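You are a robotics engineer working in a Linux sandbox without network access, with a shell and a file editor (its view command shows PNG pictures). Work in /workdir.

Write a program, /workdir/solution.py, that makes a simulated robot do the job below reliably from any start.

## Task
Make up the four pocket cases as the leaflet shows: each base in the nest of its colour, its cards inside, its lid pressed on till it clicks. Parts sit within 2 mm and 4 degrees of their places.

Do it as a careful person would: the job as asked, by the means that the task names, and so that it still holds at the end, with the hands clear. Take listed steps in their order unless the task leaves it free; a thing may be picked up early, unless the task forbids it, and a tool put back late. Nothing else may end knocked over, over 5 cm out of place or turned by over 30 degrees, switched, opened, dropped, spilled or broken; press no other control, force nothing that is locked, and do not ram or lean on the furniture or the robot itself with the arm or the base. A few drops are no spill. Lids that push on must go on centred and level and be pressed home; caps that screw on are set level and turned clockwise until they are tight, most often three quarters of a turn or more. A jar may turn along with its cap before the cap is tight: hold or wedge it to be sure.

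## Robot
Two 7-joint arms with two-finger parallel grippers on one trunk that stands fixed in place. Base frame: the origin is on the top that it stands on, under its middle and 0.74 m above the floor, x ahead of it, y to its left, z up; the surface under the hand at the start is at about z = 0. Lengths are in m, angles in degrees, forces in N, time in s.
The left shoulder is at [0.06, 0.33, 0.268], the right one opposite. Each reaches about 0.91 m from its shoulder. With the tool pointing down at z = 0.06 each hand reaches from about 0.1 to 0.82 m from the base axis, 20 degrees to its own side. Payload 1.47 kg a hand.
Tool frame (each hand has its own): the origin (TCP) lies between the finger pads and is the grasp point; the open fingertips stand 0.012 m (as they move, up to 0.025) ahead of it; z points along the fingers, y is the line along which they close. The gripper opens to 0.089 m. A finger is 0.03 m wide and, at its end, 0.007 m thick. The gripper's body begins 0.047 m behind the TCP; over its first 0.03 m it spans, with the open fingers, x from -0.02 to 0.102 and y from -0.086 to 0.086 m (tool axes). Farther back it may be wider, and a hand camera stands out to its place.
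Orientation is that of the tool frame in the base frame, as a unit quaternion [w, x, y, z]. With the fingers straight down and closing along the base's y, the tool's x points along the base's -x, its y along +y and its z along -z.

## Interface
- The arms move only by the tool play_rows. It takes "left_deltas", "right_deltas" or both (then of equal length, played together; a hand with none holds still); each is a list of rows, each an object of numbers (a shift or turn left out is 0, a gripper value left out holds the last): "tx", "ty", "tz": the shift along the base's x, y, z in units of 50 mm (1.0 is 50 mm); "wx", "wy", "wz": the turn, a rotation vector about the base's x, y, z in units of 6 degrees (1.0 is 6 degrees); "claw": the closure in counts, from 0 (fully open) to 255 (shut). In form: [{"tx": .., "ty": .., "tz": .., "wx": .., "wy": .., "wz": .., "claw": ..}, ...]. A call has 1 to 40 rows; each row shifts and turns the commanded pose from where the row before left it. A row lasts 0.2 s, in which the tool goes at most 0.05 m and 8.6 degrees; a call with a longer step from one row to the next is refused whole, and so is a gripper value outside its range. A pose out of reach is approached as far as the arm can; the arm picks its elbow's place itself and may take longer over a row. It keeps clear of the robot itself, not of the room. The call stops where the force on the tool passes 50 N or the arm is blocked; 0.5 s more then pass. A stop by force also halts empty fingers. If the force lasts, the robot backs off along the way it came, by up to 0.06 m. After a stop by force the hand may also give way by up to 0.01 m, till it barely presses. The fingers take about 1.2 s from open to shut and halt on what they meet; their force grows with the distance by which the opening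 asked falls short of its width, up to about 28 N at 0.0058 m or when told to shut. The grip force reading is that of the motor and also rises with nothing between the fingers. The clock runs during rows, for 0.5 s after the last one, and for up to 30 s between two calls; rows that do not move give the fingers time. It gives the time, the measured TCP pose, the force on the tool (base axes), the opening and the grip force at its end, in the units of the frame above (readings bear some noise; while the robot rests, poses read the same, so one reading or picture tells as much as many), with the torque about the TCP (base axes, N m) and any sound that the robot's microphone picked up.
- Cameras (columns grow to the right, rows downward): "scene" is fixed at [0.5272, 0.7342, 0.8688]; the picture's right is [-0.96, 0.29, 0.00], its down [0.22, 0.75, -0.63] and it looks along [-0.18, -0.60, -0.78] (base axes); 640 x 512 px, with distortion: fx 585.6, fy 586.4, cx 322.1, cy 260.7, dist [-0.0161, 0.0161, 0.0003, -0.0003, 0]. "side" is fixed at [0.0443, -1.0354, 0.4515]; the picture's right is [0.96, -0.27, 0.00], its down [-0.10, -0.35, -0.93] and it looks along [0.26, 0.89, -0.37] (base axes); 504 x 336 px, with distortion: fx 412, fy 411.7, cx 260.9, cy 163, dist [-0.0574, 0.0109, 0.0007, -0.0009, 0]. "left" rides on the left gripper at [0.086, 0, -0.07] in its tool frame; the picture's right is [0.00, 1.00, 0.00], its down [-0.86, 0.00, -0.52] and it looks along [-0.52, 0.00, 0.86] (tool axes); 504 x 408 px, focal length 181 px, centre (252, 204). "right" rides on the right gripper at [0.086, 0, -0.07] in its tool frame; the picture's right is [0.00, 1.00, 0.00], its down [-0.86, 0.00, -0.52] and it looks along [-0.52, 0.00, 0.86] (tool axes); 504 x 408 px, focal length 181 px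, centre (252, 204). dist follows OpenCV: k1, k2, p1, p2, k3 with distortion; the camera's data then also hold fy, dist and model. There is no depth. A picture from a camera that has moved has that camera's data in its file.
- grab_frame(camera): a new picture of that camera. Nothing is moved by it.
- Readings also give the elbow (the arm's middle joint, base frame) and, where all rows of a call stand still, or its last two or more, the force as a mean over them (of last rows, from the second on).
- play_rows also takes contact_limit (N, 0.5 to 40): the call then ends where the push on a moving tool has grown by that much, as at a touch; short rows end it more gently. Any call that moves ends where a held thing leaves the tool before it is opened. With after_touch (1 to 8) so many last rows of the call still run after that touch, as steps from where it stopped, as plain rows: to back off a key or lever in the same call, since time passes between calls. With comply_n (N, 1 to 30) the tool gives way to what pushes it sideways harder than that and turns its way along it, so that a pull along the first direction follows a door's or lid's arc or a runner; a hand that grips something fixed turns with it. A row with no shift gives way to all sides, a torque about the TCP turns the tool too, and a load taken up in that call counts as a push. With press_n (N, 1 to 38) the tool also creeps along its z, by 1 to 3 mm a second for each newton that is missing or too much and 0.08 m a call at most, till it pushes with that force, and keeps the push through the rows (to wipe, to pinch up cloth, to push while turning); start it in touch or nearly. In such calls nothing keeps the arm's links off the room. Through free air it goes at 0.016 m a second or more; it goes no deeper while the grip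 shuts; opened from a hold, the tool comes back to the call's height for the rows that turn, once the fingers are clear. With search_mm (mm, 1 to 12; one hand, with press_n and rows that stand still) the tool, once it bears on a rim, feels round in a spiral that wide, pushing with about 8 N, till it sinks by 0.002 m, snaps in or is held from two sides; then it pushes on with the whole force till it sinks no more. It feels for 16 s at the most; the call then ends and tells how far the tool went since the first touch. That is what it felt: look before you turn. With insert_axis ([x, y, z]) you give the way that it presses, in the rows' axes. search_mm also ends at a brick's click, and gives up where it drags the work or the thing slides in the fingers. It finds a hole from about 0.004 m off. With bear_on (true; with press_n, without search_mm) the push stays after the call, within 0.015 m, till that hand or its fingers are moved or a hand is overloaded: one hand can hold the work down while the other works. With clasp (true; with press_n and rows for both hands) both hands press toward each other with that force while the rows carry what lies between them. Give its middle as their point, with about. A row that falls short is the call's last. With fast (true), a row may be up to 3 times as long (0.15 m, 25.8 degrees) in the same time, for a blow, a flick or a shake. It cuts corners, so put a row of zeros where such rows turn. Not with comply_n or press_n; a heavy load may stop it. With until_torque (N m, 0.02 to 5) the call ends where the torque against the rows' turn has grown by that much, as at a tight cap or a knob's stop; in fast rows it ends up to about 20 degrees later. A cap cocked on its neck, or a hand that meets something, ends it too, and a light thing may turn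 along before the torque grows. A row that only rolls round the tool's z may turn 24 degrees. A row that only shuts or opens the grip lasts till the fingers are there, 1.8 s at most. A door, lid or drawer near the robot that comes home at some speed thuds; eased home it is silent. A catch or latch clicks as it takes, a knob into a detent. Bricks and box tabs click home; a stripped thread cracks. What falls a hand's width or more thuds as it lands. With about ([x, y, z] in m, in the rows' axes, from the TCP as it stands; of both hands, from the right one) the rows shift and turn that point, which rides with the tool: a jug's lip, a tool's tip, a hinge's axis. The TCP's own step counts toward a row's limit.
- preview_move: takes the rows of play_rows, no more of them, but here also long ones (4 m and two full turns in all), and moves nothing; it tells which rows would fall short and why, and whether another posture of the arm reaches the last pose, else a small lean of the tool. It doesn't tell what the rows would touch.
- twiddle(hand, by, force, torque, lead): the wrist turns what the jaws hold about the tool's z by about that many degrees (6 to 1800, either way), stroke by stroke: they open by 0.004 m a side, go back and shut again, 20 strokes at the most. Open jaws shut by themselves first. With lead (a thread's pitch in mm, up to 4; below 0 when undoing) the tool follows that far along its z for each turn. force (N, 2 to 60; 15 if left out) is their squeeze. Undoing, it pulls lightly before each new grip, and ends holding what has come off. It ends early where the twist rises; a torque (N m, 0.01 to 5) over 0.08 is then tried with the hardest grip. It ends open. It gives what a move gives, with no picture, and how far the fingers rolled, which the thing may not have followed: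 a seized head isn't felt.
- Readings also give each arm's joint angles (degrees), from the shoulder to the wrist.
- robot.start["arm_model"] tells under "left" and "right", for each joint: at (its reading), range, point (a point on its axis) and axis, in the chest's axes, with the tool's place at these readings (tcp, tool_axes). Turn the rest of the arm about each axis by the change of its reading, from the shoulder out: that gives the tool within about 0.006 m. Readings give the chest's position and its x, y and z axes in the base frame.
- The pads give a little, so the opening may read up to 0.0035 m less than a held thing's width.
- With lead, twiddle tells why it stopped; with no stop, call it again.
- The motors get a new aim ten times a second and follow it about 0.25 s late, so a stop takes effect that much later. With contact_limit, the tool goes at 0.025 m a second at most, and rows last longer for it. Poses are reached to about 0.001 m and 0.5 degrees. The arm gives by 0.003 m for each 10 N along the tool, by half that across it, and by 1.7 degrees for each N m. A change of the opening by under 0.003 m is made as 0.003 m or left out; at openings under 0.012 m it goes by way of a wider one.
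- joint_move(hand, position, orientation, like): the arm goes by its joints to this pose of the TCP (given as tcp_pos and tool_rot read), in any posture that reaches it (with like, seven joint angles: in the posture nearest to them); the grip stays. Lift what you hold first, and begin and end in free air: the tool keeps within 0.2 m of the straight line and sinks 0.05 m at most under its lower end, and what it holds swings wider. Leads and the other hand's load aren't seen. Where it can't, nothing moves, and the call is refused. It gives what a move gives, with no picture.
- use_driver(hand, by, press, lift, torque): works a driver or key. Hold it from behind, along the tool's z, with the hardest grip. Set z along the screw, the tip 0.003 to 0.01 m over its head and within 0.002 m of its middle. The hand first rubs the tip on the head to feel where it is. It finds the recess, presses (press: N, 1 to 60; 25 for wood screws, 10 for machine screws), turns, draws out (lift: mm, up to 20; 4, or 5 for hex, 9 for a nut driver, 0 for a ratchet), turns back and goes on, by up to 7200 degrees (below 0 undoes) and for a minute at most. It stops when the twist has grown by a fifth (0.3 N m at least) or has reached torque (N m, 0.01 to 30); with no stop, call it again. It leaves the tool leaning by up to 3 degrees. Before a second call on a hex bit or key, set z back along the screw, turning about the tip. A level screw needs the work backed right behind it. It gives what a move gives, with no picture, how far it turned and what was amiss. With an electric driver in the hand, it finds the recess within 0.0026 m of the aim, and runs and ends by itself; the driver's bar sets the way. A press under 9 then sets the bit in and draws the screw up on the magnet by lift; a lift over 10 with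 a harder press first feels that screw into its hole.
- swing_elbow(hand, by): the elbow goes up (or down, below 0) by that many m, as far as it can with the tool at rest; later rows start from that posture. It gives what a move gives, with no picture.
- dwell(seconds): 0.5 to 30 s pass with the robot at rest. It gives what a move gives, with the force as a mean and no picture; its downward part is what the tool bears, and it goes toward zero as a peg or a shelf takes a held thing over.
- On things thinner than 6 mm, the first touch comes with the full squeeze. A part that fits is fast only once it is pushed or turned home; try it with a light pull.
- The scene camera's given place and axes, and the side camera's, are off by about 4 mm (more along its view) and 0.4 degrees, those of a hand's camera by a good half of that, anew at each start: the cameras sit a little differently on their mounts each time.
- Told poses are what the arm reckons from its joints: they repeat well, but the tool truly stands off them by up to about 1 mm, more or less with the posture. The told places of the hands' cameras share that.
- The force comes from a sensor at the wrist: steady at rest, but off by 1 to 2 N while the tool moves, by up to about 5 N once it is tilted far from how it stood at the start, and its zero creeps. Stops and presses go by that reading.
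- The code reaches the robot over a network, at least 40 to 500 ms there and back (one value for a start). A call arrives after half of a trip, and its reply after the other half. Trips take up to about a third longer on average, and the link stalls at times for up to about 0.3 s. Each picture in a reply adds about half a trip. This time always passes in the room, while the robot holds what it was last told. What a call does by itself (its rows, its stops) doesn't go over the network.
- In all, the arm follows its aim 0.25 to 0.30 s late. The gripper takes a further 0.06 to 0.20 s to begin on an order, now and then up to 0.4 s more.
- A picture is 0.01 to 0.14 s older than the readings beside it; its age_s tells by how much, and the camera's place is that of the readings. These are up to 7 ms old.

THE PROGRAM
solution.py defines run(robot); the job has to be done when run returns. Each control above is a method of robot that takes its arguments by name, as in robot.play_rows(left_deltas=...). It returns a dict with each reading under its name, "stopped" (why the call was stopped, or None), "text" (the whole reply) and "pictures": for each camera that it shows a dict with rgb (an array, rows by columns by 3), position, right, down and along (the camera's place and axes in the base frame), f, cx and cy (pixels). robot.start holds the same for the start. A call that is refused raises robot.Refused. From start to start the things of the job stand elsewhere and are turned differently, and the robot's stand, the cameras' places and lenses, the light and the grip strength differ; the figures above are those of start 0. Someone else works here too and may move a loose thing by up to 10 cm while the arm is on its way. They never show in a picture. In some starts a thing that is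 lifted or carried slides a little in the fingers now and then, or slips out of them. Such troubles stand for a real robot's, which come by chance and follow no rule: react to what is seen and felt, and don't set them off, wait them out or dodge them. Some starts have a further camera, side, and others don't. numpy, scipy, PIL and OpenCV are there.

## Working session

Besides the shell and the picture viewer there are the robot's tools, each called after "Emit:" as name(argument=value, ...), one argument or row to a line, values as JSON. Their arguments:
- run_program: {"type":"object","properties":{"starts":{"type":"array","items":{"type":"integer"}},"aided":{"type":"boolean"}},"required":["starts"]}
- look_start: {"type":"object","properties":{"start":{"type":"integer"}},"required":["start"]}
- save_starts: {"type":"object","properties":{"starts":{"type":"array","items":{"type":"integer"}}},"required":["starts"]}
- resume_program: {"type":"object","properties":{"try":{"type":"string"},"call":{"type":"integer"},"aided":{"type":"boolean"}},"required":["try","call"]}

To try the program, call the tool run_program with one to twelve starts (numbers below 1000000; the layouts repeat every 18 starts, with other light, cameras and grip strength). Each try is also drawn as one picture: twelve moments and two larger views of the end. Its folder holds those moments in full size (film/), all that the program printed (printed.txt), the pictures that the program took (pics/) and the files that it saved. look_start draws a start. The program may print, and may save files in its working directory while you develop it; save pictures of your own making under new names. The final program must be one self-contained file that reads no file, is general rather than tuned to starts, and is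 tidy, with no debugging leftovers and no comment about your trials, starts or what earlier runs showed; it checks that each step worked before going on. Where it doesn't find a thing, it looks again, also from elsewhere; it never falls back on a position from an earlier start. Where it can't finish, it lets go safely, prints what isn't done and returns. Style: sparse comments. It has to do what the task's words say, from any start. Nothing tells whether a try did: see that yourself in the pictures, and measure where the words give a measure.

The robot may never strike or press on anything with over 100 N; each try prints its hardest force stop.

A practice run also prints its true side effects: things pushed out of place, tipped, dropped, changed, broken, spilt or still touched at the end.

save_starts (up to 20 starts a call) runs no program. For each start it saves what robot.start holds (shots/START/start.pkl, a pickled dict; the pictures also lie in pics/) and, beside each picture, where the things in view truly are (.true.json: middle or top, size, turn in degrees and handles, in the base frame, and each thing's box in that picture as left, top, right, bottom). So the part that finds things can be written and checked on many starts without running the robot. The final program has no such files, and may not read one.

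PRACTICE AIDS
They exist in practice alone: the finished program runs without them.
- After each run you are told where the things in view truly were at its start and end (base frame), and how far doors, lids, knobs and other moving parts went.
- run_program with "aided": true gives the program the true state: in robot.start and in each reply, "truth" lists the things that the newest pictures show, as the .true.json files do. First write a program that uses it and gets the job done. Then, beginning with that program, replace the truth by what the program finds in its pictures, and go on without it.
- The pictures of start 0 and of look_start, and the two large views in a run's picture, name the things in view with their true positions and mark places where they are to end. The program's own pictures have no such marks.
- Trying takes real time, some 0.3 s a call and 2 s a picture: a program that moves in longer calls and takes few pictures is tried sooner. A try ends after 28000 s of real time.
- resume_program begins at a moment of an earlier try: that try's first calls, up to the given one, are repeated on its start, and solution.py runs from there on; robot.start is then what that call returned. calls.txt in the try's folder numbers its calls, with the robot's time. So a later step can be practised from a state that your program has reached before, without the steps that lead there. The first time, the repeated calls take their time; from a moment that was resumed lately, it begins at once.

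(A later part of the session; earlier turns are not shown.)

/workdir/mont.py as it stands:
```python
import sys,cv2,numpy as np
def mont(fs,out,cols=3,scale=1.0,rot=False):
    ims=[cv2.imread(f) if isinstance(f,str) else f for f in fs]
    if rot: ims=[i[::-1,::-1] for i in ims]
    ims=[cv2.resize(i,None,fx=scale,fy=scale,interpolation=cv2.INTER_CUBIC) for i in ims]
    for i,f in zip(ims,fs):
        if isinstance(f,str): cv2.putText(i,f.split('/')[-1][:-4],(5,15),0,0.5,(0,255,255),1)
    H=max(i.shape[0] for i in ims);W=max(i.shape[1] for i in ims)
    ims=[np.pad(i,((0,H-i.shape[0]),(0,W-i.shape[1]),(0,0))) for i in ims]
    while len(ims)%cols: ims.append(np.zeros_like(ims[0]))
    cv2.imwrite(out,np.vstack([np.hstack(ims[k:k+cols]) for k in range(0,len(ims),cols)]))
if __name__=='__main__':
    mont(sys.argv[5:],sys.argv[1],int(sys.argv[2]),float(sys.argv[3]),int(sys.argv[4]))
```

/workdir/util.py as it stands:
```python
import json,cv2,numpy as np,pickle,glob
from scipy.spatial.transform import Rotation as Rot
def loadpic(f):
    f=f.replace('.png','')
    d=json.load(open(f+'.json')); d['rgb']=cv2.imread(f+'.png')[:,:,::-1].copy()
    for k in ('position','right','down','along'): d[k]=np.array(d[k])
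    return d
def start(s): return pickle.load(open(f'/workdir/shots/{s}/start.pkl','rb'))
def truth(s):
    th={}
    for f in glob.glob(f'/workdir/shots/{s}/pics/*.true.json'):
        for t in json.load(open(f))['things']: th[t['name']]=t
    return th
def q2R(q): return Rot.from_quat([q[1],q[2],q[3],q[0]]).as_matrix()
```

View /workdir/a.png

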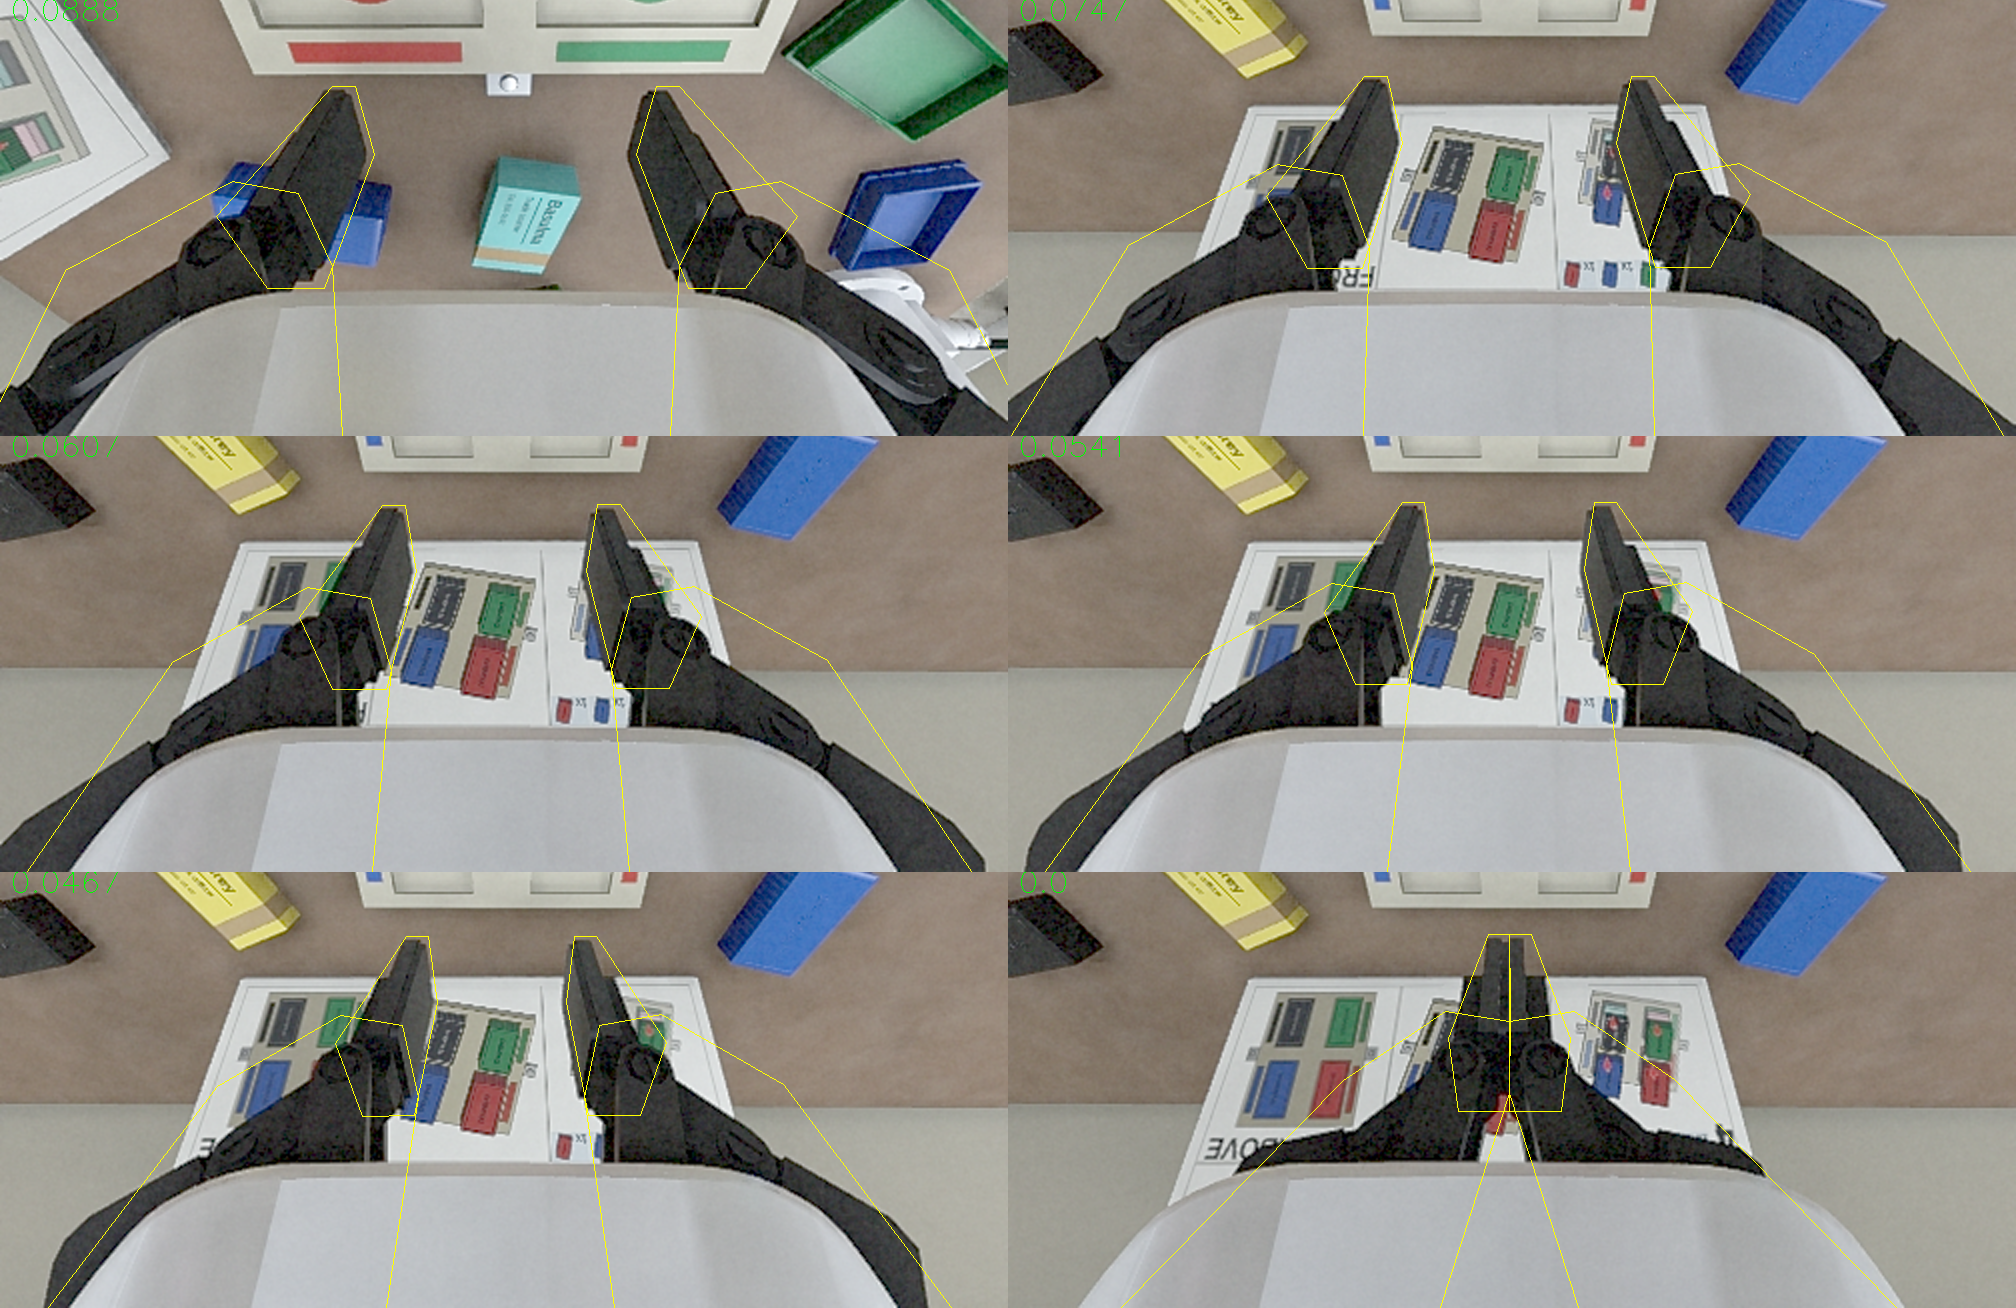

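```bash
mkdir -p /workdir/src; cd /workdir/src; cat > a_head.py <<'E'
"""Makes up four pocket cases: bases into their nests, card packs into the bases, lids pressed on."""
import itertools
from collections import namedtuple

import cv2
import numpy as np
from scipy.ndimage import gaussian_filter1d
from scipy.optimize import least_squares
from scipy.spatial.transform import Rotation

MM = 0.001
DEG = np.pi / 180

(OTHER, HIDDEN, TABLE, BOARD, BAND, RED, BLUE, GREEN, BLACK, WHITE, YELLOW, PINK, TEAL) = range(13)
COLOUR_NAMES = {RED: "red", BLUE: "blue", GREEN: "green", BLACK: "black",
                WHITE: "white", YELLOW: "yellow", PINK: "pink", TEAL: "teal"}

# The leaflet's order. The jig's x points to the leaflet, as does the banded end of each pack.
CARDS = {RED: WHITE, BLUE: YELLOW, GREEN: PINK, BLACK: TEAL}
NESTS = {RED: (0.062, 0.052), BLUE: (0.062, -0.052), GREEN: (-0.062, 0.052), BLACK: (-0.062, -0.052)}
JIG_SIZE = (0.248, 0.216, 0.014)
NEST_FLOOR = 0.010
DOT_RADIUS = 0.0198
STRIPE_SIZE = (0.080, 0.012)
STRIPE_Y = 0.0951
BAND_X = (0.0165, 0.0325)
LEAFLET_WIDTH, LEAFLET_SLANT, LEAFLET_LEAN = 0.42, 0.306, 30

# profile: (inset, height) up the side; grip: width in the fingers; tip: fingertips above the foot;
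# entry and seat: height of the foot where the part meets its place and where it is home.
Shape = namedtuple("Shape", "name size profile grip tip entry seat")
BASE = Shape("base", (0.099, 0.059, 0.017), ((0, 0), (0, 0.005), (0.002, 0.016), (0.0025, 0.017)),
             0.055, 0.0075, 0.014, 0.010)
PACK = Shape("card pack", (0.090, 0.050, 0.022), ((0, 0), (0, 0.022)),
             0.050, 0.0145, 0.027, 0.0145)
LID = Shape("lid", (0.099, 0.059, 0.025), ((0, 0), (0, 0.023), (0.002, 0.025)),
            0.059, 0.008, 0.027, 0.015)

# A hand's frame has its origin at the TCP, z up the wrist and x away from the camera.
HAND_TO_TOOL = np.diag([-1.0, 1.0, -1.0, 1.0])
CAMERA_PLACE = np.array([-0.0858, 0.0, 0.07])
CAMERA_TILT = 31.2
FULL_OPENING = 0.0888
SHOULDERS = {"left": np.array([0.06, 0.33]), "right": np.array([0.06, -0.33])}


# ---------------------------------------------------------------- geometry

def frame(x=0.0, y=0.0, z=0.0, yaw=0.0, pitch=0.0, roll=0.0):
    pose = np.eye(4)
    pose[:3, :3] = Rotation.from_euler("ZYX", [yaw, pitch, roll], degrees=True).as_matrix()
    pose[:3, 3] = x, y, z
    return pose


def from_vector(vector):
    """Poses from rows of shift and rotation vector."""
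    vector = np.asarray(vector, float)
    pose = np.zeros(vector.shape[:-1] + (4, 4))
    pose[..., :3, :3] = Rotation.from_rotvec(vector[..., 3:]).as_matrix()
    pose[..., :3, 3] = vector[..., :3]
    pose[..., 3, 3] = 1
    return pose


def to_vector(pose):
    return np.r_[pose[:3, 3], Rotation.from_matrix(pose[:3, :3]).as_rotvec()]


def relative(origin, pose):
    return np.linalg.inv(origin) @ pose


def transform(pose, points):
    return points @ np.swapaxes(pose[..., :3, :3], -1, -2) + pose[..., None, :3, 3]


def heading(pose):
    return np.degrees(np.arctan2(-pose[0, 1], pose[1, 1]))


def tilt(pose):
    return np.degrees(np.arccos(np.clip(pose[2, 2], -1, 1)))


def apart(one, other):
    return np.linalg.norm(one[:2, 3] - other[:2, 3])


def wrap(angle, period=360):
    return (angle + period / 2) % period - period / 2


def grid(xs, ys, zs):
    return np.array(list(itertools.product(xs, ys, zs)), float)


def corners(size):
    return grid((-size[0] / 2, size[0] / 2), (-size[1] / 2, size[1] / 2), (0, size[2]))


def slack(x, y, z, roll, pitch, yaw):
    """How far a pose may be off along and about its own axes, from mm and degrees."""
    return np.array([x * MM, y * MM, z * MM, roll * DEG, pitch * DEG, yaw * DEG])


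def fingertip(opening):
    """How far the fingertips stand ahead of the TCP; the fingers swing on an arc."""
    return np.sqrt(0.055 ** 2 - (0.0355 - (FULL_OPENING - opening) / 2) ** 2) - 0.030

E
cat > b_vision.py <<'E'

# ---------------------------------------------------------------- pictures

def table_colour(rgb, where, known):
    """The commonest colour among the given pixels, or its present shade if it is known."""
    pixels = rgb[where] + 1
    tints = np.log(pixels[:, ::2] / pixels[:, 1:2])
    if known is None:
        counts, *bins = np.histogram2d(*tints.T, bins=60, range=((0.1, 0.7), (-0.7, -0.1)))
        peak = np.unravel_index(cv2.GaussianBlur(counts, (0, 0), 2).argmax(), counts.shape)
        tint = np.array([bins[0][peak[0]], bins[1][peak[1]]])
    else:
        tint = np.log(known[::2] / known[1])
    alike = pixels[np.abs(tints - tint).max(axis=1) < 0.09]
    if len(alike) < 1500:
        return known
    colour = np.median(alike, axis=0) if known is None else known
    return colour * np.percentile(alike[:, 1], 60) / colour[1]


def label_colours(rgb):
    """Names each pixel of a picture that has been balanced on the table."""
    hue, saturation, value = cv2.split(cv2.cvtColor(rgb, cv2.COLOR_RGB2HSV))
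    hue = (hue + 60) % 360 - 60
    labels = np.full(hue.shape, OTHER, np.uint8)
    labels[(saturation < 0.17) | (value < 36)] = BLACK
    labels[(saturation < 0.17) & (value > 145)] = WHITE
    for label, low, high, least, most, bright in (
            (TABLE, 12, 40, 0.28, 0.70, 36), (BOARD, 30, 65, 0.13, 0.40, 120), (BAND, 24, 41, 0.42, 0.80, 130),
            (RED, -8, 10, 0.33, 1, 24), (PINK, -55, -8, 0.12, 0.65, 70), (YELLOW, 41, 65, 0.45, 1, 60),
            (GREEN, 95, 155, 0.20, 1, 0), (TEAL, 155, 200, 0.20, 1, 50), (BLUE, 205, 250, 0.25, 1, 0)):
        labels[(hue >= low) & (hue < high) & (saturation > least) & (saturation <= most)
               & (value > bright) & (value * saturation > 12)] = label
    return labels


class View:
    """A hand camera's picture, with the pose it was taken from and its pixels named by colour."""

    def __init__(self, picture, hand, opening, mount, table):
        self.rgb = np.asarray(picture["rgb"], np.float32)
        self.focal = picture["f"]
        self.centre = np.array([picture["cx"], picture["cy"]]) - 0.5
        # The camera's axes are told more finely than the tool's, its place less finely.
        axes = Rotation.from_matrix(np.array([picture[k] for k in ("right", "down", "along")]).T).as_matrix()
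        on_hand = frame(*CAMERA_PLACE, pitch=-CAMERA_TILT) @ frame(yaw=90, roll=180)
        self.hand = hand.copy()
        self.hand[:3, :3] = axes @ on_hand[:3, :3].T
        self.told = self.hand @ on_hand
        self.camera = self.told @ from_vector(mount)
        self.blocked = self.finger_mask(opening)
        rows, columns = np.indices(self.blocked.shape)
        spots = self.onto_plane(np.dstack([columns, rows]), 0)
        nearby = (np.abs(spots[..., 0] - 0.33) < 0.35) & (np.abs(spots[..., 1]) < 0.7)
        smooth = cv2.GaussianBlur(self.rgb, (0, 0), 0.8)
        self.table = table_colour(smooth, nearby & ~self.blocked, table)
        shade = np.median(smooth, axis=(0, 1)) + 1 if self.table is None else self.table
        self.labels = label_colours((smooth * (np.array([100, 75, 57]) / shade)).astype(np.float32))
        self.labels[self.blocked] = HIDDEN

    def finger_mask(self, opening):
        mask = np.zeros(self.rgb.shape[:2], bool)
        mask[int(0.8 * len(mask)):] = True
        inner, tip = opening / 2, -fingertip(opening)
        pad = ((inner, tip), (inner + 0.007, tip), (inner, tip + 0.04), (inner + 0.014, tip + 0.04))
        link = ((inner, tip + 0.035), (inner + 0.016, tip + 0.032), (inner + 0.034, tip + 0.05),
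                (0.06, 0.075), (0.02, 0.075))
        for side, (outline, half) in itertools.product((-1, 1), ((pad, 0.015), (link, 0.010))):
            points = np.array([(x, side * y, z) for x in (-half, half) for y, z in outline])
            mask |= self.cover(transform(self.hand, points), 3)
        return mask

    def project(self, points):
        local = (points - self.camera[:3, 3]) @ self.camera[:3, :3]
        return local[..., :2] / np.maximum(local[..., 2:], 0.005) * self.focal + self.centre

    def onto_plane(self, pixels, z):
        flat = (pixels - self.centre) / self.focal
        rays = flat @ self.camera[:3, :2].T + self.camera[:3, 2]
        return self.camera[:3, 3] + rays * (z - self.camera[2, 3]) / np.minimum(rays[..., 2:], -0.01)

    def cover(self, points, margin=0):
        """The pixels within the outline of these points."""
        mask = np.zeros(self.rgb.shape[:2], np.uint8)
        hull = cv2.convexHull(np.round(self.project(points)).astype(np.int32))
        cv2.fillConvexPoly(mask, hull, 1)
        return cv2.dilate(mask, np.ones((2 * margin + 1,) * 2, np.uint8)) > 0

    def at(self, image, points, outside):
        column, row = np.moveaxis(np.round(self.project(points)).astype(int), -1, 0)
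        inside = (row >= 3) & (row < image.shape[0] - 3) & (column >= 3) & (column < image.shape[1] - 3)
        return np.where(inside, image[row * inside, column * inside], outside)

    def label(self, points):
        return self.at(self.labels, points, HIDDEN)

    def blobs(self, mask, z, smallest, largest):
        """The patches of the mask whose area on the plane at z is within bounds, as points on that plane."""
        mask = cv2.morphologyEx(mask.astype(np.uint8), cv2.MORPH_OPEN, np.ones((2, 2), np.uint8))
        count, patches, stats, _ = cv2.connectedComponentsWithStats(mask, connectivity=4)
        for index in range(1, count):
            if stats[index, cv2.CC_STAT_AREA] >= 25:
                points = self.onto_plane(np.argwhere(patches == index)[:, ::-1], z)
                depth = (points - self.camera[:3, 3]) @ self.camera[:3, 2]
                area = np.sum(depth ** 3) / (self.focal ** 2 * (self.camera[2, 3] - z))
                if smallest < area < largest:
                    yield points

    def edges_across(self, pixels, normals, reach):
        """How far along each normal the strongest nearby edge lies, and whether there is one."""
        steps = np.arange(-reach - 2, reach + 2.01, 0.25)
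        lines = pixels[:, None] + normals[:, None] * steps[:, None]
        along = (normals[:, ::-1] * (-1, 1))[:, None]
        profiles = sum(cv2.remap(self.rgb, (lines + k * along).astype(np.float32), None, cv2.INTER_LINEAR)
                       for k in (-1, 0, 1)) / 3
        slope = 4 * np.linalg.norm(gaussian_filter1d(profiles, 2.4, axis=1, order=1), axis=2)
        peaks = (slope >= np.roll(slope, 1, axis=1)) & (slope >= np.roll(slope, -1, axis=1))
        weight = slope * peaks * (np.abs(steps) <= reach) * np.exp(-0.5 * (steps / reach) ** 2)
        best = np.clip(weight.argmax(axis=1), 2, len(steps) - 3)
        before, peak, after = (slope[np.arange(len(best)), best + k] for k in (-2, 0, 2))
        fraction = np.clip(0.5 * (before - after) / np.minimum(before - 2 * peak + after, -1e-6), -1, 1)
        return steps[best] + 0.5 * fraction, weight.max(axis=1) > 2.5


# ---------------------------------------------------------------- fitting models to pictures

Fit = namedtuple("Fit", "pose information support")


def climb(score, poses, spread, rounds=6, count=250):
    """Random search for the pose of best score, from the given poses on."""
    random = np.random.default_rng(0)
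    for step in range(rounds):
        best = poses[np.argsort(-score(poses))[:12]]
        changes = from_vector(random.normal(size=(count, 6)) * spread * 0.7 ** step)
        poses = np.concatenate([best, best[random.integers(len(best), size=count)] @ changes])
    return poses[np.argmax(score(poses))]


def segment(start, end, count):
    """Rows of point and direction along an edge, short of its ends."""
    start, end = np.array(start, float), np.array(end, float)
    points = start + (end - start) * np.linspace(0, 1, count + 2)[1:-1, None]
    return np.hstack([points, np.tile((end - start) / np.linalg.norm(end - start), (count, 1))])


def rectangle(x, y, length, width, z, counts):
    ring = [(x + a * length / 2, y + b * width / 2, z) for a, b in ((-1, -1), (1, -1), (1, 1), (-1, 1))]
    return [segment(ring[i], ring[(i + 1) % 4], counts[i % 2]) for i in range(4)]


def jig_edges(eye):
    edges = rectangle(0, 0, *JIG_SIZE, (30, 30))
    angles = np.linspace(0, 2 * np.pi, 20, endpoint=False)
    radial = np.c_[np.cos(angles), np.sin(angles), 0 * angles]
    for x, y in NESTS.values():
        edges += rectangle(x, np.sign(y) * STRIPE_Y, *STRIPE_SIZE, JIG_SIZE[2], (14, 2))
        edges.append(np.hstack([radial * DOT_RADIUS + (x, y, NEST_FLOOR), np.cross((0, 0, 1), radial)]))
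    return np.vstack(edges)


def part_edges(shape, eye):
    """The edges that make up the part's outline as seen from the eye, and a pack's top edges and band."""
    edges = []
    insets, heights = np.array(shape.profile).T
    for axis, side in itertools.product((0, 1), (-1, 1)):
        outward = (shape.size[axis] / 2 - insets - side * eye[axis]) / np.maximum(eye[2] - heights, MM)
        for level in {outward.argmax(), 1} if shape is PACK else {outward.argmax()}:
            ends = np.zeros((2, 3))
            ends[:, axis] = side * (shape.size[axis] / 2 - insets[level])
            ends[:, 1 - axis] = np.array([-1, 1]) * (shape.size[1 - axis] / 2 - 0.004)
            ends[:, 2] = heights[level]
            edges.append(segment(*ends, 24 if axis else 18))
    if shape is PACK:
        edges += [segment((x, -0.022, PACK.size[2]), (x, 0.022, PACK.size[2]), 12) for x in BAND_X]
    return np.vstack(edges)


def fit_edges(views, pose, edges, spread, reaches=(3, 2, 1.5), covers=()):
    """Refines a pose against the pictures' edges. covers are outlines that stand in front of the thing."""
    masks = [np.any([view.blocked] + [view.cover(points, 3) for points in covers], axis=0) for view in views]
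    change = np.zeros(6)
    nudges = from_vector(np.eye(6) * 1e-5)
    for reach in reaches:
        now = pose @ from_vector(change)
        slopes, offsets, seen = [np.zeros((0, 6))], [np.zeros(0)], 0
        for view, mask in zip(views, masks):
            rows = edges(relative(now, view.camera)[:3, 3])
            rows = rows[~view.at(mask, transform(now, rows[:, :3]), True)]
            if len(rows) < 2:
                continue
            pixels = view.project(transform(now, rows[:, :3]))
            along = view.project(transform(now, rows[:, :3] + 1e-5 * rows[:, 3:])) - pixels
            normals = along[:, ::-1] * (1, -1) / np.linalg.norm(along, axis=1, keepdims=True)
            offset, found = view.edges_across(pixels, normals, reach)
            moved = view.project(transform(now @ nudges, rows[:, :3])) - pixels
            slopes.append((np.sum(moved * normals, axis=2).T / 1e-5)[found])
            offsets.append(offset[found])
            seen += len(rows)
        slopes, offsets, step = np.vstack(slopes), np.concatenate(offsets), np.zeros(6)
        for scale in np.geomspace(reach, max(0.35, reach / 5), 6):
            weights = 1 / (1 + ((offsets - slopes @ step) / scale) ** 2)
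            information = slopes.T @ (slopes * weights[:, None]) + np.diag(spread ** -2)
            step = np.linalg.solve(information, slopes.T @ (weights * offsets) - change / spread ** 2)
        change += step
    support = np.sum(np.exp(-0.5 * ((offsets - slopes @ step) / 0.5) ** 2)) / max(seen, 30)
    return Fit(pose @ from_vector(change), information, support)


def fit_part(views, pose, shape, spread, reaches=(3, 2, 1.5)):
    return fit_edges(views, pose, lambda eye: part_edges(shape, eye), spread, reaches)


def colour_match(view, poses, shape, colour):
    """For each pose, the shares of the part's area that do and don't show its colour, and the shares
    of a ring round it that show that colour and that show table or jig."""
    length, width, height = shape.size
    xs, ys = np.linspace(-1, 1, 10) * (length / 2 - 0.003), np.linspace(-1, 1, 5) * (width / 2 - 0.003)
    area = grid(xs, ys, [height])
    if shape is not PACK:
        area = np.vstack([area, grid(xs[::3], ys[::2], [0.002])])
    banded = (shape is PACK) & (area[:, 0] > BAND_X[0]) & (area[:, 0] < BAND_X[1])
    labels = view.label(transform(poses, area))
    right = labels == np.where(banded, BAND, colour)
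    wrong = ~right & (labels != HIDDEN)
    ring = np.vstack(rectangle(0, 0, length + 0.008, width + 0.008, 0, (9, 6)))
    eyes = np.einsum("nij,ni->nj", poses[:, :3, :3], view.camera[:3, 3] - poses[:, :3, 3])
    faces_away = np.sum((eyes[:, None] - ring[:, :3]) * np.cross(ring[:, 3:], (0, 0, 1)), axis=2) < 0
    around = view.label(transform(poses, ring[:, :3] + faces_away[..., None] * (0, 0, height)))
    return (right.mean(axis=1), wrong.mean(axis=1), np.mean(around == colour, axis=1),
            np.isin(around, (TABLE, BOARD)).mean(axis=1))


def search_part(views, poses, shape, colour, spread, **effort):
    def score(candidates):
        matches = (colour_match(view, candidates, shape, colour) for view in views)
        return sum(right - wrong - spill for right, wrong, spill, _ in matches)
    return climb(score, poses, spread, **effort)


def shows(view, pose, shape, colour):
    right, wrong, spill, ground = (share[0] for share in colour_match(view, pose[None], shape, colour))
    return right > 0.55 and wrong < 0.3 and spill < 0.3 and ground > 0.25


def poses_over(points, z, count=400):
    """Level poses of any heading, spread over the points."""
    random = np.random.default_rng(0)
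    vectors = np.zeros((count, 6))
    vectors[:, :2] = points[random.integers(len(points), size=count), :2]
    vectors[:, 2] = z
    vectors[:, 5] = random.uniform(-np.pi, np.pi, count)
    return from_vector(vectors)


def find_parts(view, colour, ignored):
    """Parts of this colour that lie flat on the table, each as a fit for every shape it may have."""
    shapes = (BASE, LID) if colour in NESTS else (PACK,)
    area = shapes[0].size[0] * shapes[0].size[1]
    mask = (view.labels == colour) & ~ignored
    found = []
    for points in view.blobs(mask, 0.015, 0.25 * area, 6 * area):
        for _ in range(2):
            if len(points) < 25 or min(np.linalg.norm(points[0, :2] - s) for s in SHOULDERS.values()) > 0.9:
                break
            pose = search_part([view], poses_over(points, 0), shapes[-1], colour, slack(8, 8, 0, 0, 0, 14))
            if not shows(view, pose, shapes[-1], colour):
                break
            fits = {}
            for shape in shapes:
                start = search_part([view], pose[None], shape, colour, slack(2, 2, 0, 0, 0, 2), rounds=3, count=80)
                fits[shape] = fit_part([view], start, shape, slack(5, 5, 0.4, 0.05, 0.05, 5))
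            found.append(fits)
            rest = points[~view.at(view.cover(transform(pose, corners(shapes[-1].size)), 3), points, True)]
            points = rest if len(rest) > 0.2 * len(points) else []
    return found


def find_jig(views):
    """The jig's pose, from pairs of its coloured dots or stripes."""
    marks, wanted = [], []
    for colour, (x, y) in NESTS.items():
        stripe = grid(x + np.linspace(-0.034, 0.034, 6), [np.sign(y) * STRIPE_Y], [JIG_SIZE[2]])
        dot = grid((x - 0.011, x + 0.011), (y - 0.011, y + 0.011), [NEST_FLOOR])
        marks += [stripe, dot]
        wanted += [colour] * (len(stripe) + len(dot))
    marks += [grid((-0.118, 0, 0.118), np.linspace(-0.09, 0.09, 5), [JIG_SIZE[2]])]
    marks, wanted = np.vstack(marks), np.array(wanted + [BOARD] * 15)

    def score(view, poses):
        labels = view.label(transform(poses, marks))
        return np.mean(np.where(labels == wanted, 1, -0.5 * (labels != HIDDEN)), axis=1)

    found = []
    for view in views:
        spots = [(colour, points[:, :2].mean(axis=0)) for colour in NESTS
                 for points in view.blobs(view.labels == colour, 0.012, 0.0005, 0.002)]
        guesses = []
        for ((first, p), (second, q)), on_stripes in itertools.product(itertools.combinations(spots, 2), (0, 1)):
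            a, b = (np.array(NESTS[c]) * (1, STRIPE_Y / 0.052 if on_stripes else 1) for c in (first, second))
            if first != second and abs(np.linalg.norm(q - p) - np.linalg.norm(b - a)) < 0.012:
                yaw = np.degrees(np.arctan2(*(q - p)[::-1]) - np.arctan2(*(b - a)[::-1]))
                guesses.append(frame(*(p + q) / 2, yaw=yaw) @ frame(*-(a + b) / 2))
        if guesses:
            pose = climb(lambda poses: score(view, poses), np.array(guesses), slack(4, 4, 0, 0, 0, 2), 4, 100)
            found.append((score(view, pose[None])[0], view, pose))
    best, view, pose = max(found, key=lambda entry: entry[0], default=(0, None, None))
    if best < 0.4:
        return None
    return fit_edges([view], pose, jig_edges, slack(9, 9, 0.01, 0.001, 0.001, 3), (4, 3, 2)).pose


def find_leaflet(views, jig):
    """The middle of the leaflet's lower edge, with x pointing away from the jig."""
    half = LEAFLET_WIDTH / 2
    face = frame(pitch=LEAFLET_LEAN)
    along, up = np.linspace(-half, half, 22)[1:-1], np.linspace(0.01, 0.1, 8)
    margin = transform(face, np.vstack([grid([0], along, [0.005, 0.011]), grid([0], (0.006 - half, half - 0.006), up)]))
    beyond = np.vstack([grid([-0.007], along, [0]), transform(face, grid([0], (-half - 0.01, half + 0.01), up))])

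    def score(poses):
        total = 0
        for view in views:
            inner, outer = view.label(transform(poses, margin)), view.label(transform(poses, beyond))
            total += np.mean((inner == WHITE) + 0.7 * (inner == BLACK) - (inner == TABLE), axis=1)
            total += np.mean((outer == TABLE) * 1.0 - (outer == WHITE) - 0.7 * (outer == BLACK), axis=1)
        return total

    guesses = grid(np.arange(0.13, 0.4, 0.008), np.arange(-0.3, 0.31, 0.04), np.arange(-24, 25, 4) * DEG)
    poses = jig @ from_vector(np.insert(guesses, [2, 2, 2], 0, axis=1))
    pose = climb(score, poses, slack(4, 15, 0, 0, 0, 2))
    return pose if score(pose[None])[0] > 1 else None

E
cd ..; cat > dev.py <<'E'
import sys,pickle,glob,json,time,types,os
import numpy as np,cv2
src=''.join(open(f).read() for f in sorted(glob.glob('/workdir/src/[a-e]_*.py')))
open('/workdir/main.py','w').write(src)
from main import *
from util import start,truth,q2R
from mont import mont
PAL=np.array([(255,0,255),(60,60,60),(60,80,110),(170,200,200),(0,120,220),(0,0,255),(255,0,0),(0,160,0),(0,0,0),(255,255,255),(0,255,255),(200,150,255),(220,220,0)],np.uint8)
def handpose(d,h):
    T=np.eye(4); T[:3,:3]=q2R(d[h+'_tool_rot']); T[:3,3]=d[h+'_tcp_pos']; return T@HAND_TO_TOOL
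def mkview(d,h,p,mount=np.zeros(6),table=None): return View(p,handpose(d,h),d[h+'_opening'],mount,table)
def canvas(v,k=2,gamma=1): return cv2.resize((255*(v.rgb[:,:,::-1]/255)**gamma).astype('u1'),None,fx=k,fy=k,interpolation=cv2.INTER_CUBIC)
def dots(im,v,X,k=2,col=(0,255,255),r=14):
    for u in v.project(X):
        if abs(u).max()<2000: cv2.circle(im,tuple(np.round((u+.5)*k*16-8).astype(int)),r,col,-1,cv2.LINE_AA,4)
    return im
def drawpart(im,v,T,shape,k=2,col=(0,255,255)): return dots(im,v,transform(T,part_edges(shape,relative(T,v.camera)[:3,3])[:,:3]),k,col)
CN={v:k for k,v in COLOUR_NAMES.items()}
def tpose(t): return frame(t['centre'][0],t['centre'][1],t['foot_top_z'][0],t['yaw']+90)
def tshape(n): return BASE if 'base' in n else LID if 'lid' in n else PACK
E
cat > t6.py <<'E'
from dev import *
ims=[]
for s in range(36):
    st=start(s); th=truth(s); t0=time.time()
    V=[mkview(st,h,st['pictures'][h]) for h in('left','right')]
    print(s,np.round(to_vector(relative(V[0].hand,handpose(st,'left')))[3:]/DEG,1),end=' ')
    J=find_jig(V); Lf=find_leaflet(V,J) if J is not None else None; t1=time.time()
    lt=th['leaflet']; LT=frame(*lt['centre'][:2],0,lt['yaw']+90)@frame(-.0965)
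    print('jig',None if J is None else (J[:2,3].round(3),round(heading(J),1)),'leaf',None if Lf is None else (to_vector(relative(LT,Lf))[[0,1,5]]/[MM,MM,DEG]).round(), None if J is None else (to_vector(relative(J,LT))[[0,1,5]]/[MM,MM,DEG]).round(),'%.1fs'%(t1-t0))
    if s<6: ims+=[PAL[v.labels] for v in V]
mont(ims,'a.png',4,.9,True)
E
python3 t6.py
```

```text
0 [-0.1  0.   0.1] jig (array([ 0.358, -0.05 ]), np.float64(-0.1)) leaf [ 3. -3. -0.] [204. -30.   0.] 0.5s
1 [-0. -0. -0.] jig (array([0.354, 0.051]), np.float64(-0.1)) leaf [ 0.  3. -0.] [183. -97.   4.] 0.4s
2 [-0.  -0.1 -0. ] jig (array([0.304, 0.048]), np.float64(0.3)) leaf [3. 1. 0.] [208.  11.  -0.] 0.3s
3 [ 0.   0.1 -0. ] jig (array([0.358, 0.153]), np.float64(0.1)) leaf [5. 3. 0.] [186. -79.  -2.] 0.3s
4 [ 0.1 -0.   0.1] jig (array([ 0.356, -0.15 ]), np.float64(-0.3)) leaf [ 1.  2. -0.] [165.  20.  -5.] 0.3s
5 [ 0.  -0.1 -0. ] jig (array([ 0.357, -0.15 ]), np.float64(0.1)) leaf [ 3. -1.  1.] [191.   4.  -2.] 0.3s
6 [-0.1 -0.1 -0.1] jig (array([0.353, 0.049]), np.float64(0.2)) leaf [ 1.  2. -0.] [201. -52.  -2.] 0.4s
7 [-0.1 -0.1 -0. ] jig (array([0.306, 0.201]), np.float64(0.3)) leaf [ 2. -7.  0.] [186.  20.  -4.] 0.4s
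8 [0.  0.  0.1] jig (array([0.305, 0.102]), np.float64(0.2)) leaf [ 2.  6. -1.] [186. -16.  -5.] 0.4s
9 [-0.  0.  0.] jig (array([ 0.353, -0.05 ]), np.float64(-0.1)) leaf [ 1. -4.  0.] [199.  59.   4.] 0.3s
10 [-0.1 -0.1 -0. ] jig (array([ 0.354, -0.151]), np.float64(0.3)) leaf [-20.   1.  -0.] [193.  63.   3.] 0.3s
11 [ 0.1 -0.1 -0. ] jig (array([0.308, 0.051]), np.float64(0.3)) leaf [ 2.  1. -0.] [186.  13.   4.] 0.4s
12 [-0.  -0.1  0.1] jig (array([0.356, 0.15 ]), np.float64(0.1)) leaf [-0. -1.  1.] [188. -27.  -2.] 0.4s
13 [ 0.1 -0.  -0. ] jig (array([ 0.425, -0.209]), np.float64(45.1)) leaf [ 1. -1. -1.] [187.   6.   4.] 0.4s
14 [-0.  -0.1  0. ] jig (array([ 0.357, -0.149]), np.float64(-0.1)) leaf [ 1. -3.  0.] [168.  30. -10.] 0.4s
15 [-0. -0.  0.] jig (array([ 0.356, -0.052]), np.float64(0.1)) leaf [-1. -4. -1.] [194. -46.   3.] 0.4s
16 [ 0.1 -0.1  0.1] jig (array([0.355, 0.146]), np.float64(0.1)) leaf [-1. -7. -0.] [187. 134.  -3.] 0.4s
17 [-0.  -0.1 -0. ] jig (array([ 0.353, -0.252]), np.float64(-0.3)) leaf [-2. -0.  0.] [178. 126.  -7.] 0.4s
18 [ 0. -0. -0.] jig (array([ 0.357, -0.048]), np.float64(0.2)) leaf [ 7. -1. -1.] [205. -35.   1.] 0.4s
19 [ 0.  -0.1 -0. ] jig (array([0.359, 0.051]), np.float64(0.1)) leaf [ 4.  2. -0.] [178. -99.   4.] 0.4s
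20 [ 0.1 -0.1  0. ] jig (array([0.304, 0.049]), np.float64(0.0)) leaf [ 1. -3.  0.] [208.  11.  -0.] 0.4s
21 [-0.1 -0.1  0.1] jig (array([0.357, 0.149]), np.float64(-0.1)) leaf [ 4. -3.  1.] [186. -74.  -2.] 0.4s
22 [-0.  -0.1 -0. ] jig (array([ 0.354, -0.147]), np.float64(0.3)) leaf [ 0. -1. -0.] [168.  15.  -5.] 0.4s
23 [-0.1  0.  -0.1] jig (array([ 0.362, -0.15 ]), np.float64(0.1)) leaf [2. 3. 1.] [187.   4.  -2.] 0.4s
24 [ 0. -0. -0.] jig (array([0.354, 0.05 ]), np.float64(0.3)) leaf [ 0.  6. -1.] [199. -52.  -2.] 0.4s
25 [ 0. -0.  0.] jig (array([0.306, 0.198]), np.float64(-0.2)) leaf [ 1. -8.  1.] [187.  24.  -4.] 0.4s
26 [-0.  -0.1  0. ] jig (array([0.306, 0.096]), np.float64(-0.0)) leaf [ 2.  1. -1.] [186. -10.  -5.] 0.5s
27 [-0.1 -0.1  0. ] jig (array([ 0.354, -0.052]), np.float64(0.0)) leaf [ 2. -3.  0.] [199.  61.   4.] 0.4s
28 [ 0.1 -0.1  0.1] jig (array([ 0.352, -0.15 ]), np.float64(0.1)) leaf [ 4. -2.  0.] [195.  63.   3.] 0.3s
29 [ 0.  -0.1 -0. ] jig (array([0.306, 0.049]), np.float64(0.2)) leaf [ 2.  2. -0.] [188.  14.   4.] 0.3s
30 [ 0. -0. -0.] jig (array([0.357, 0.149]), np.float64(0.1)) leaf [ 1. -6.  1.] [187. -26.  -2.] 0.3s
31 [ 0.1 -0.  -0. ] jig (array([ 0.424, -0.208]), np.float64(45.1)) leaf [ 3.  4. -1.] [186.   5.   4.] 0.3s
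32 [-0.   0.  -0.1] jig (array([ 0.354, -0.154]), np.float64(-0.3)) leaf [ 3. -9.  1.] [171.  35. -10.] 0.2s
33 [0.  0.  0.2] jig (array([ 0.354, -0.049]), np.float64(-0.0)) leaf [-1. -3. -0.] [196. -48.   3.] 0.3s
34 [ 0.1 -0.1  0.1] jig (array([0.358, 0.148]), np.float64(-0.0)) leaf [ 4.  1. -1.] [183. 133.  -3.] 0.3s
35 [-0.1 -0.1 -0.1] jig (array([ 0.351, -0.247]), np.float64(-0.2)) leaf [-4.  0.  0.] [180. 120.  -7.] 0.3s
```

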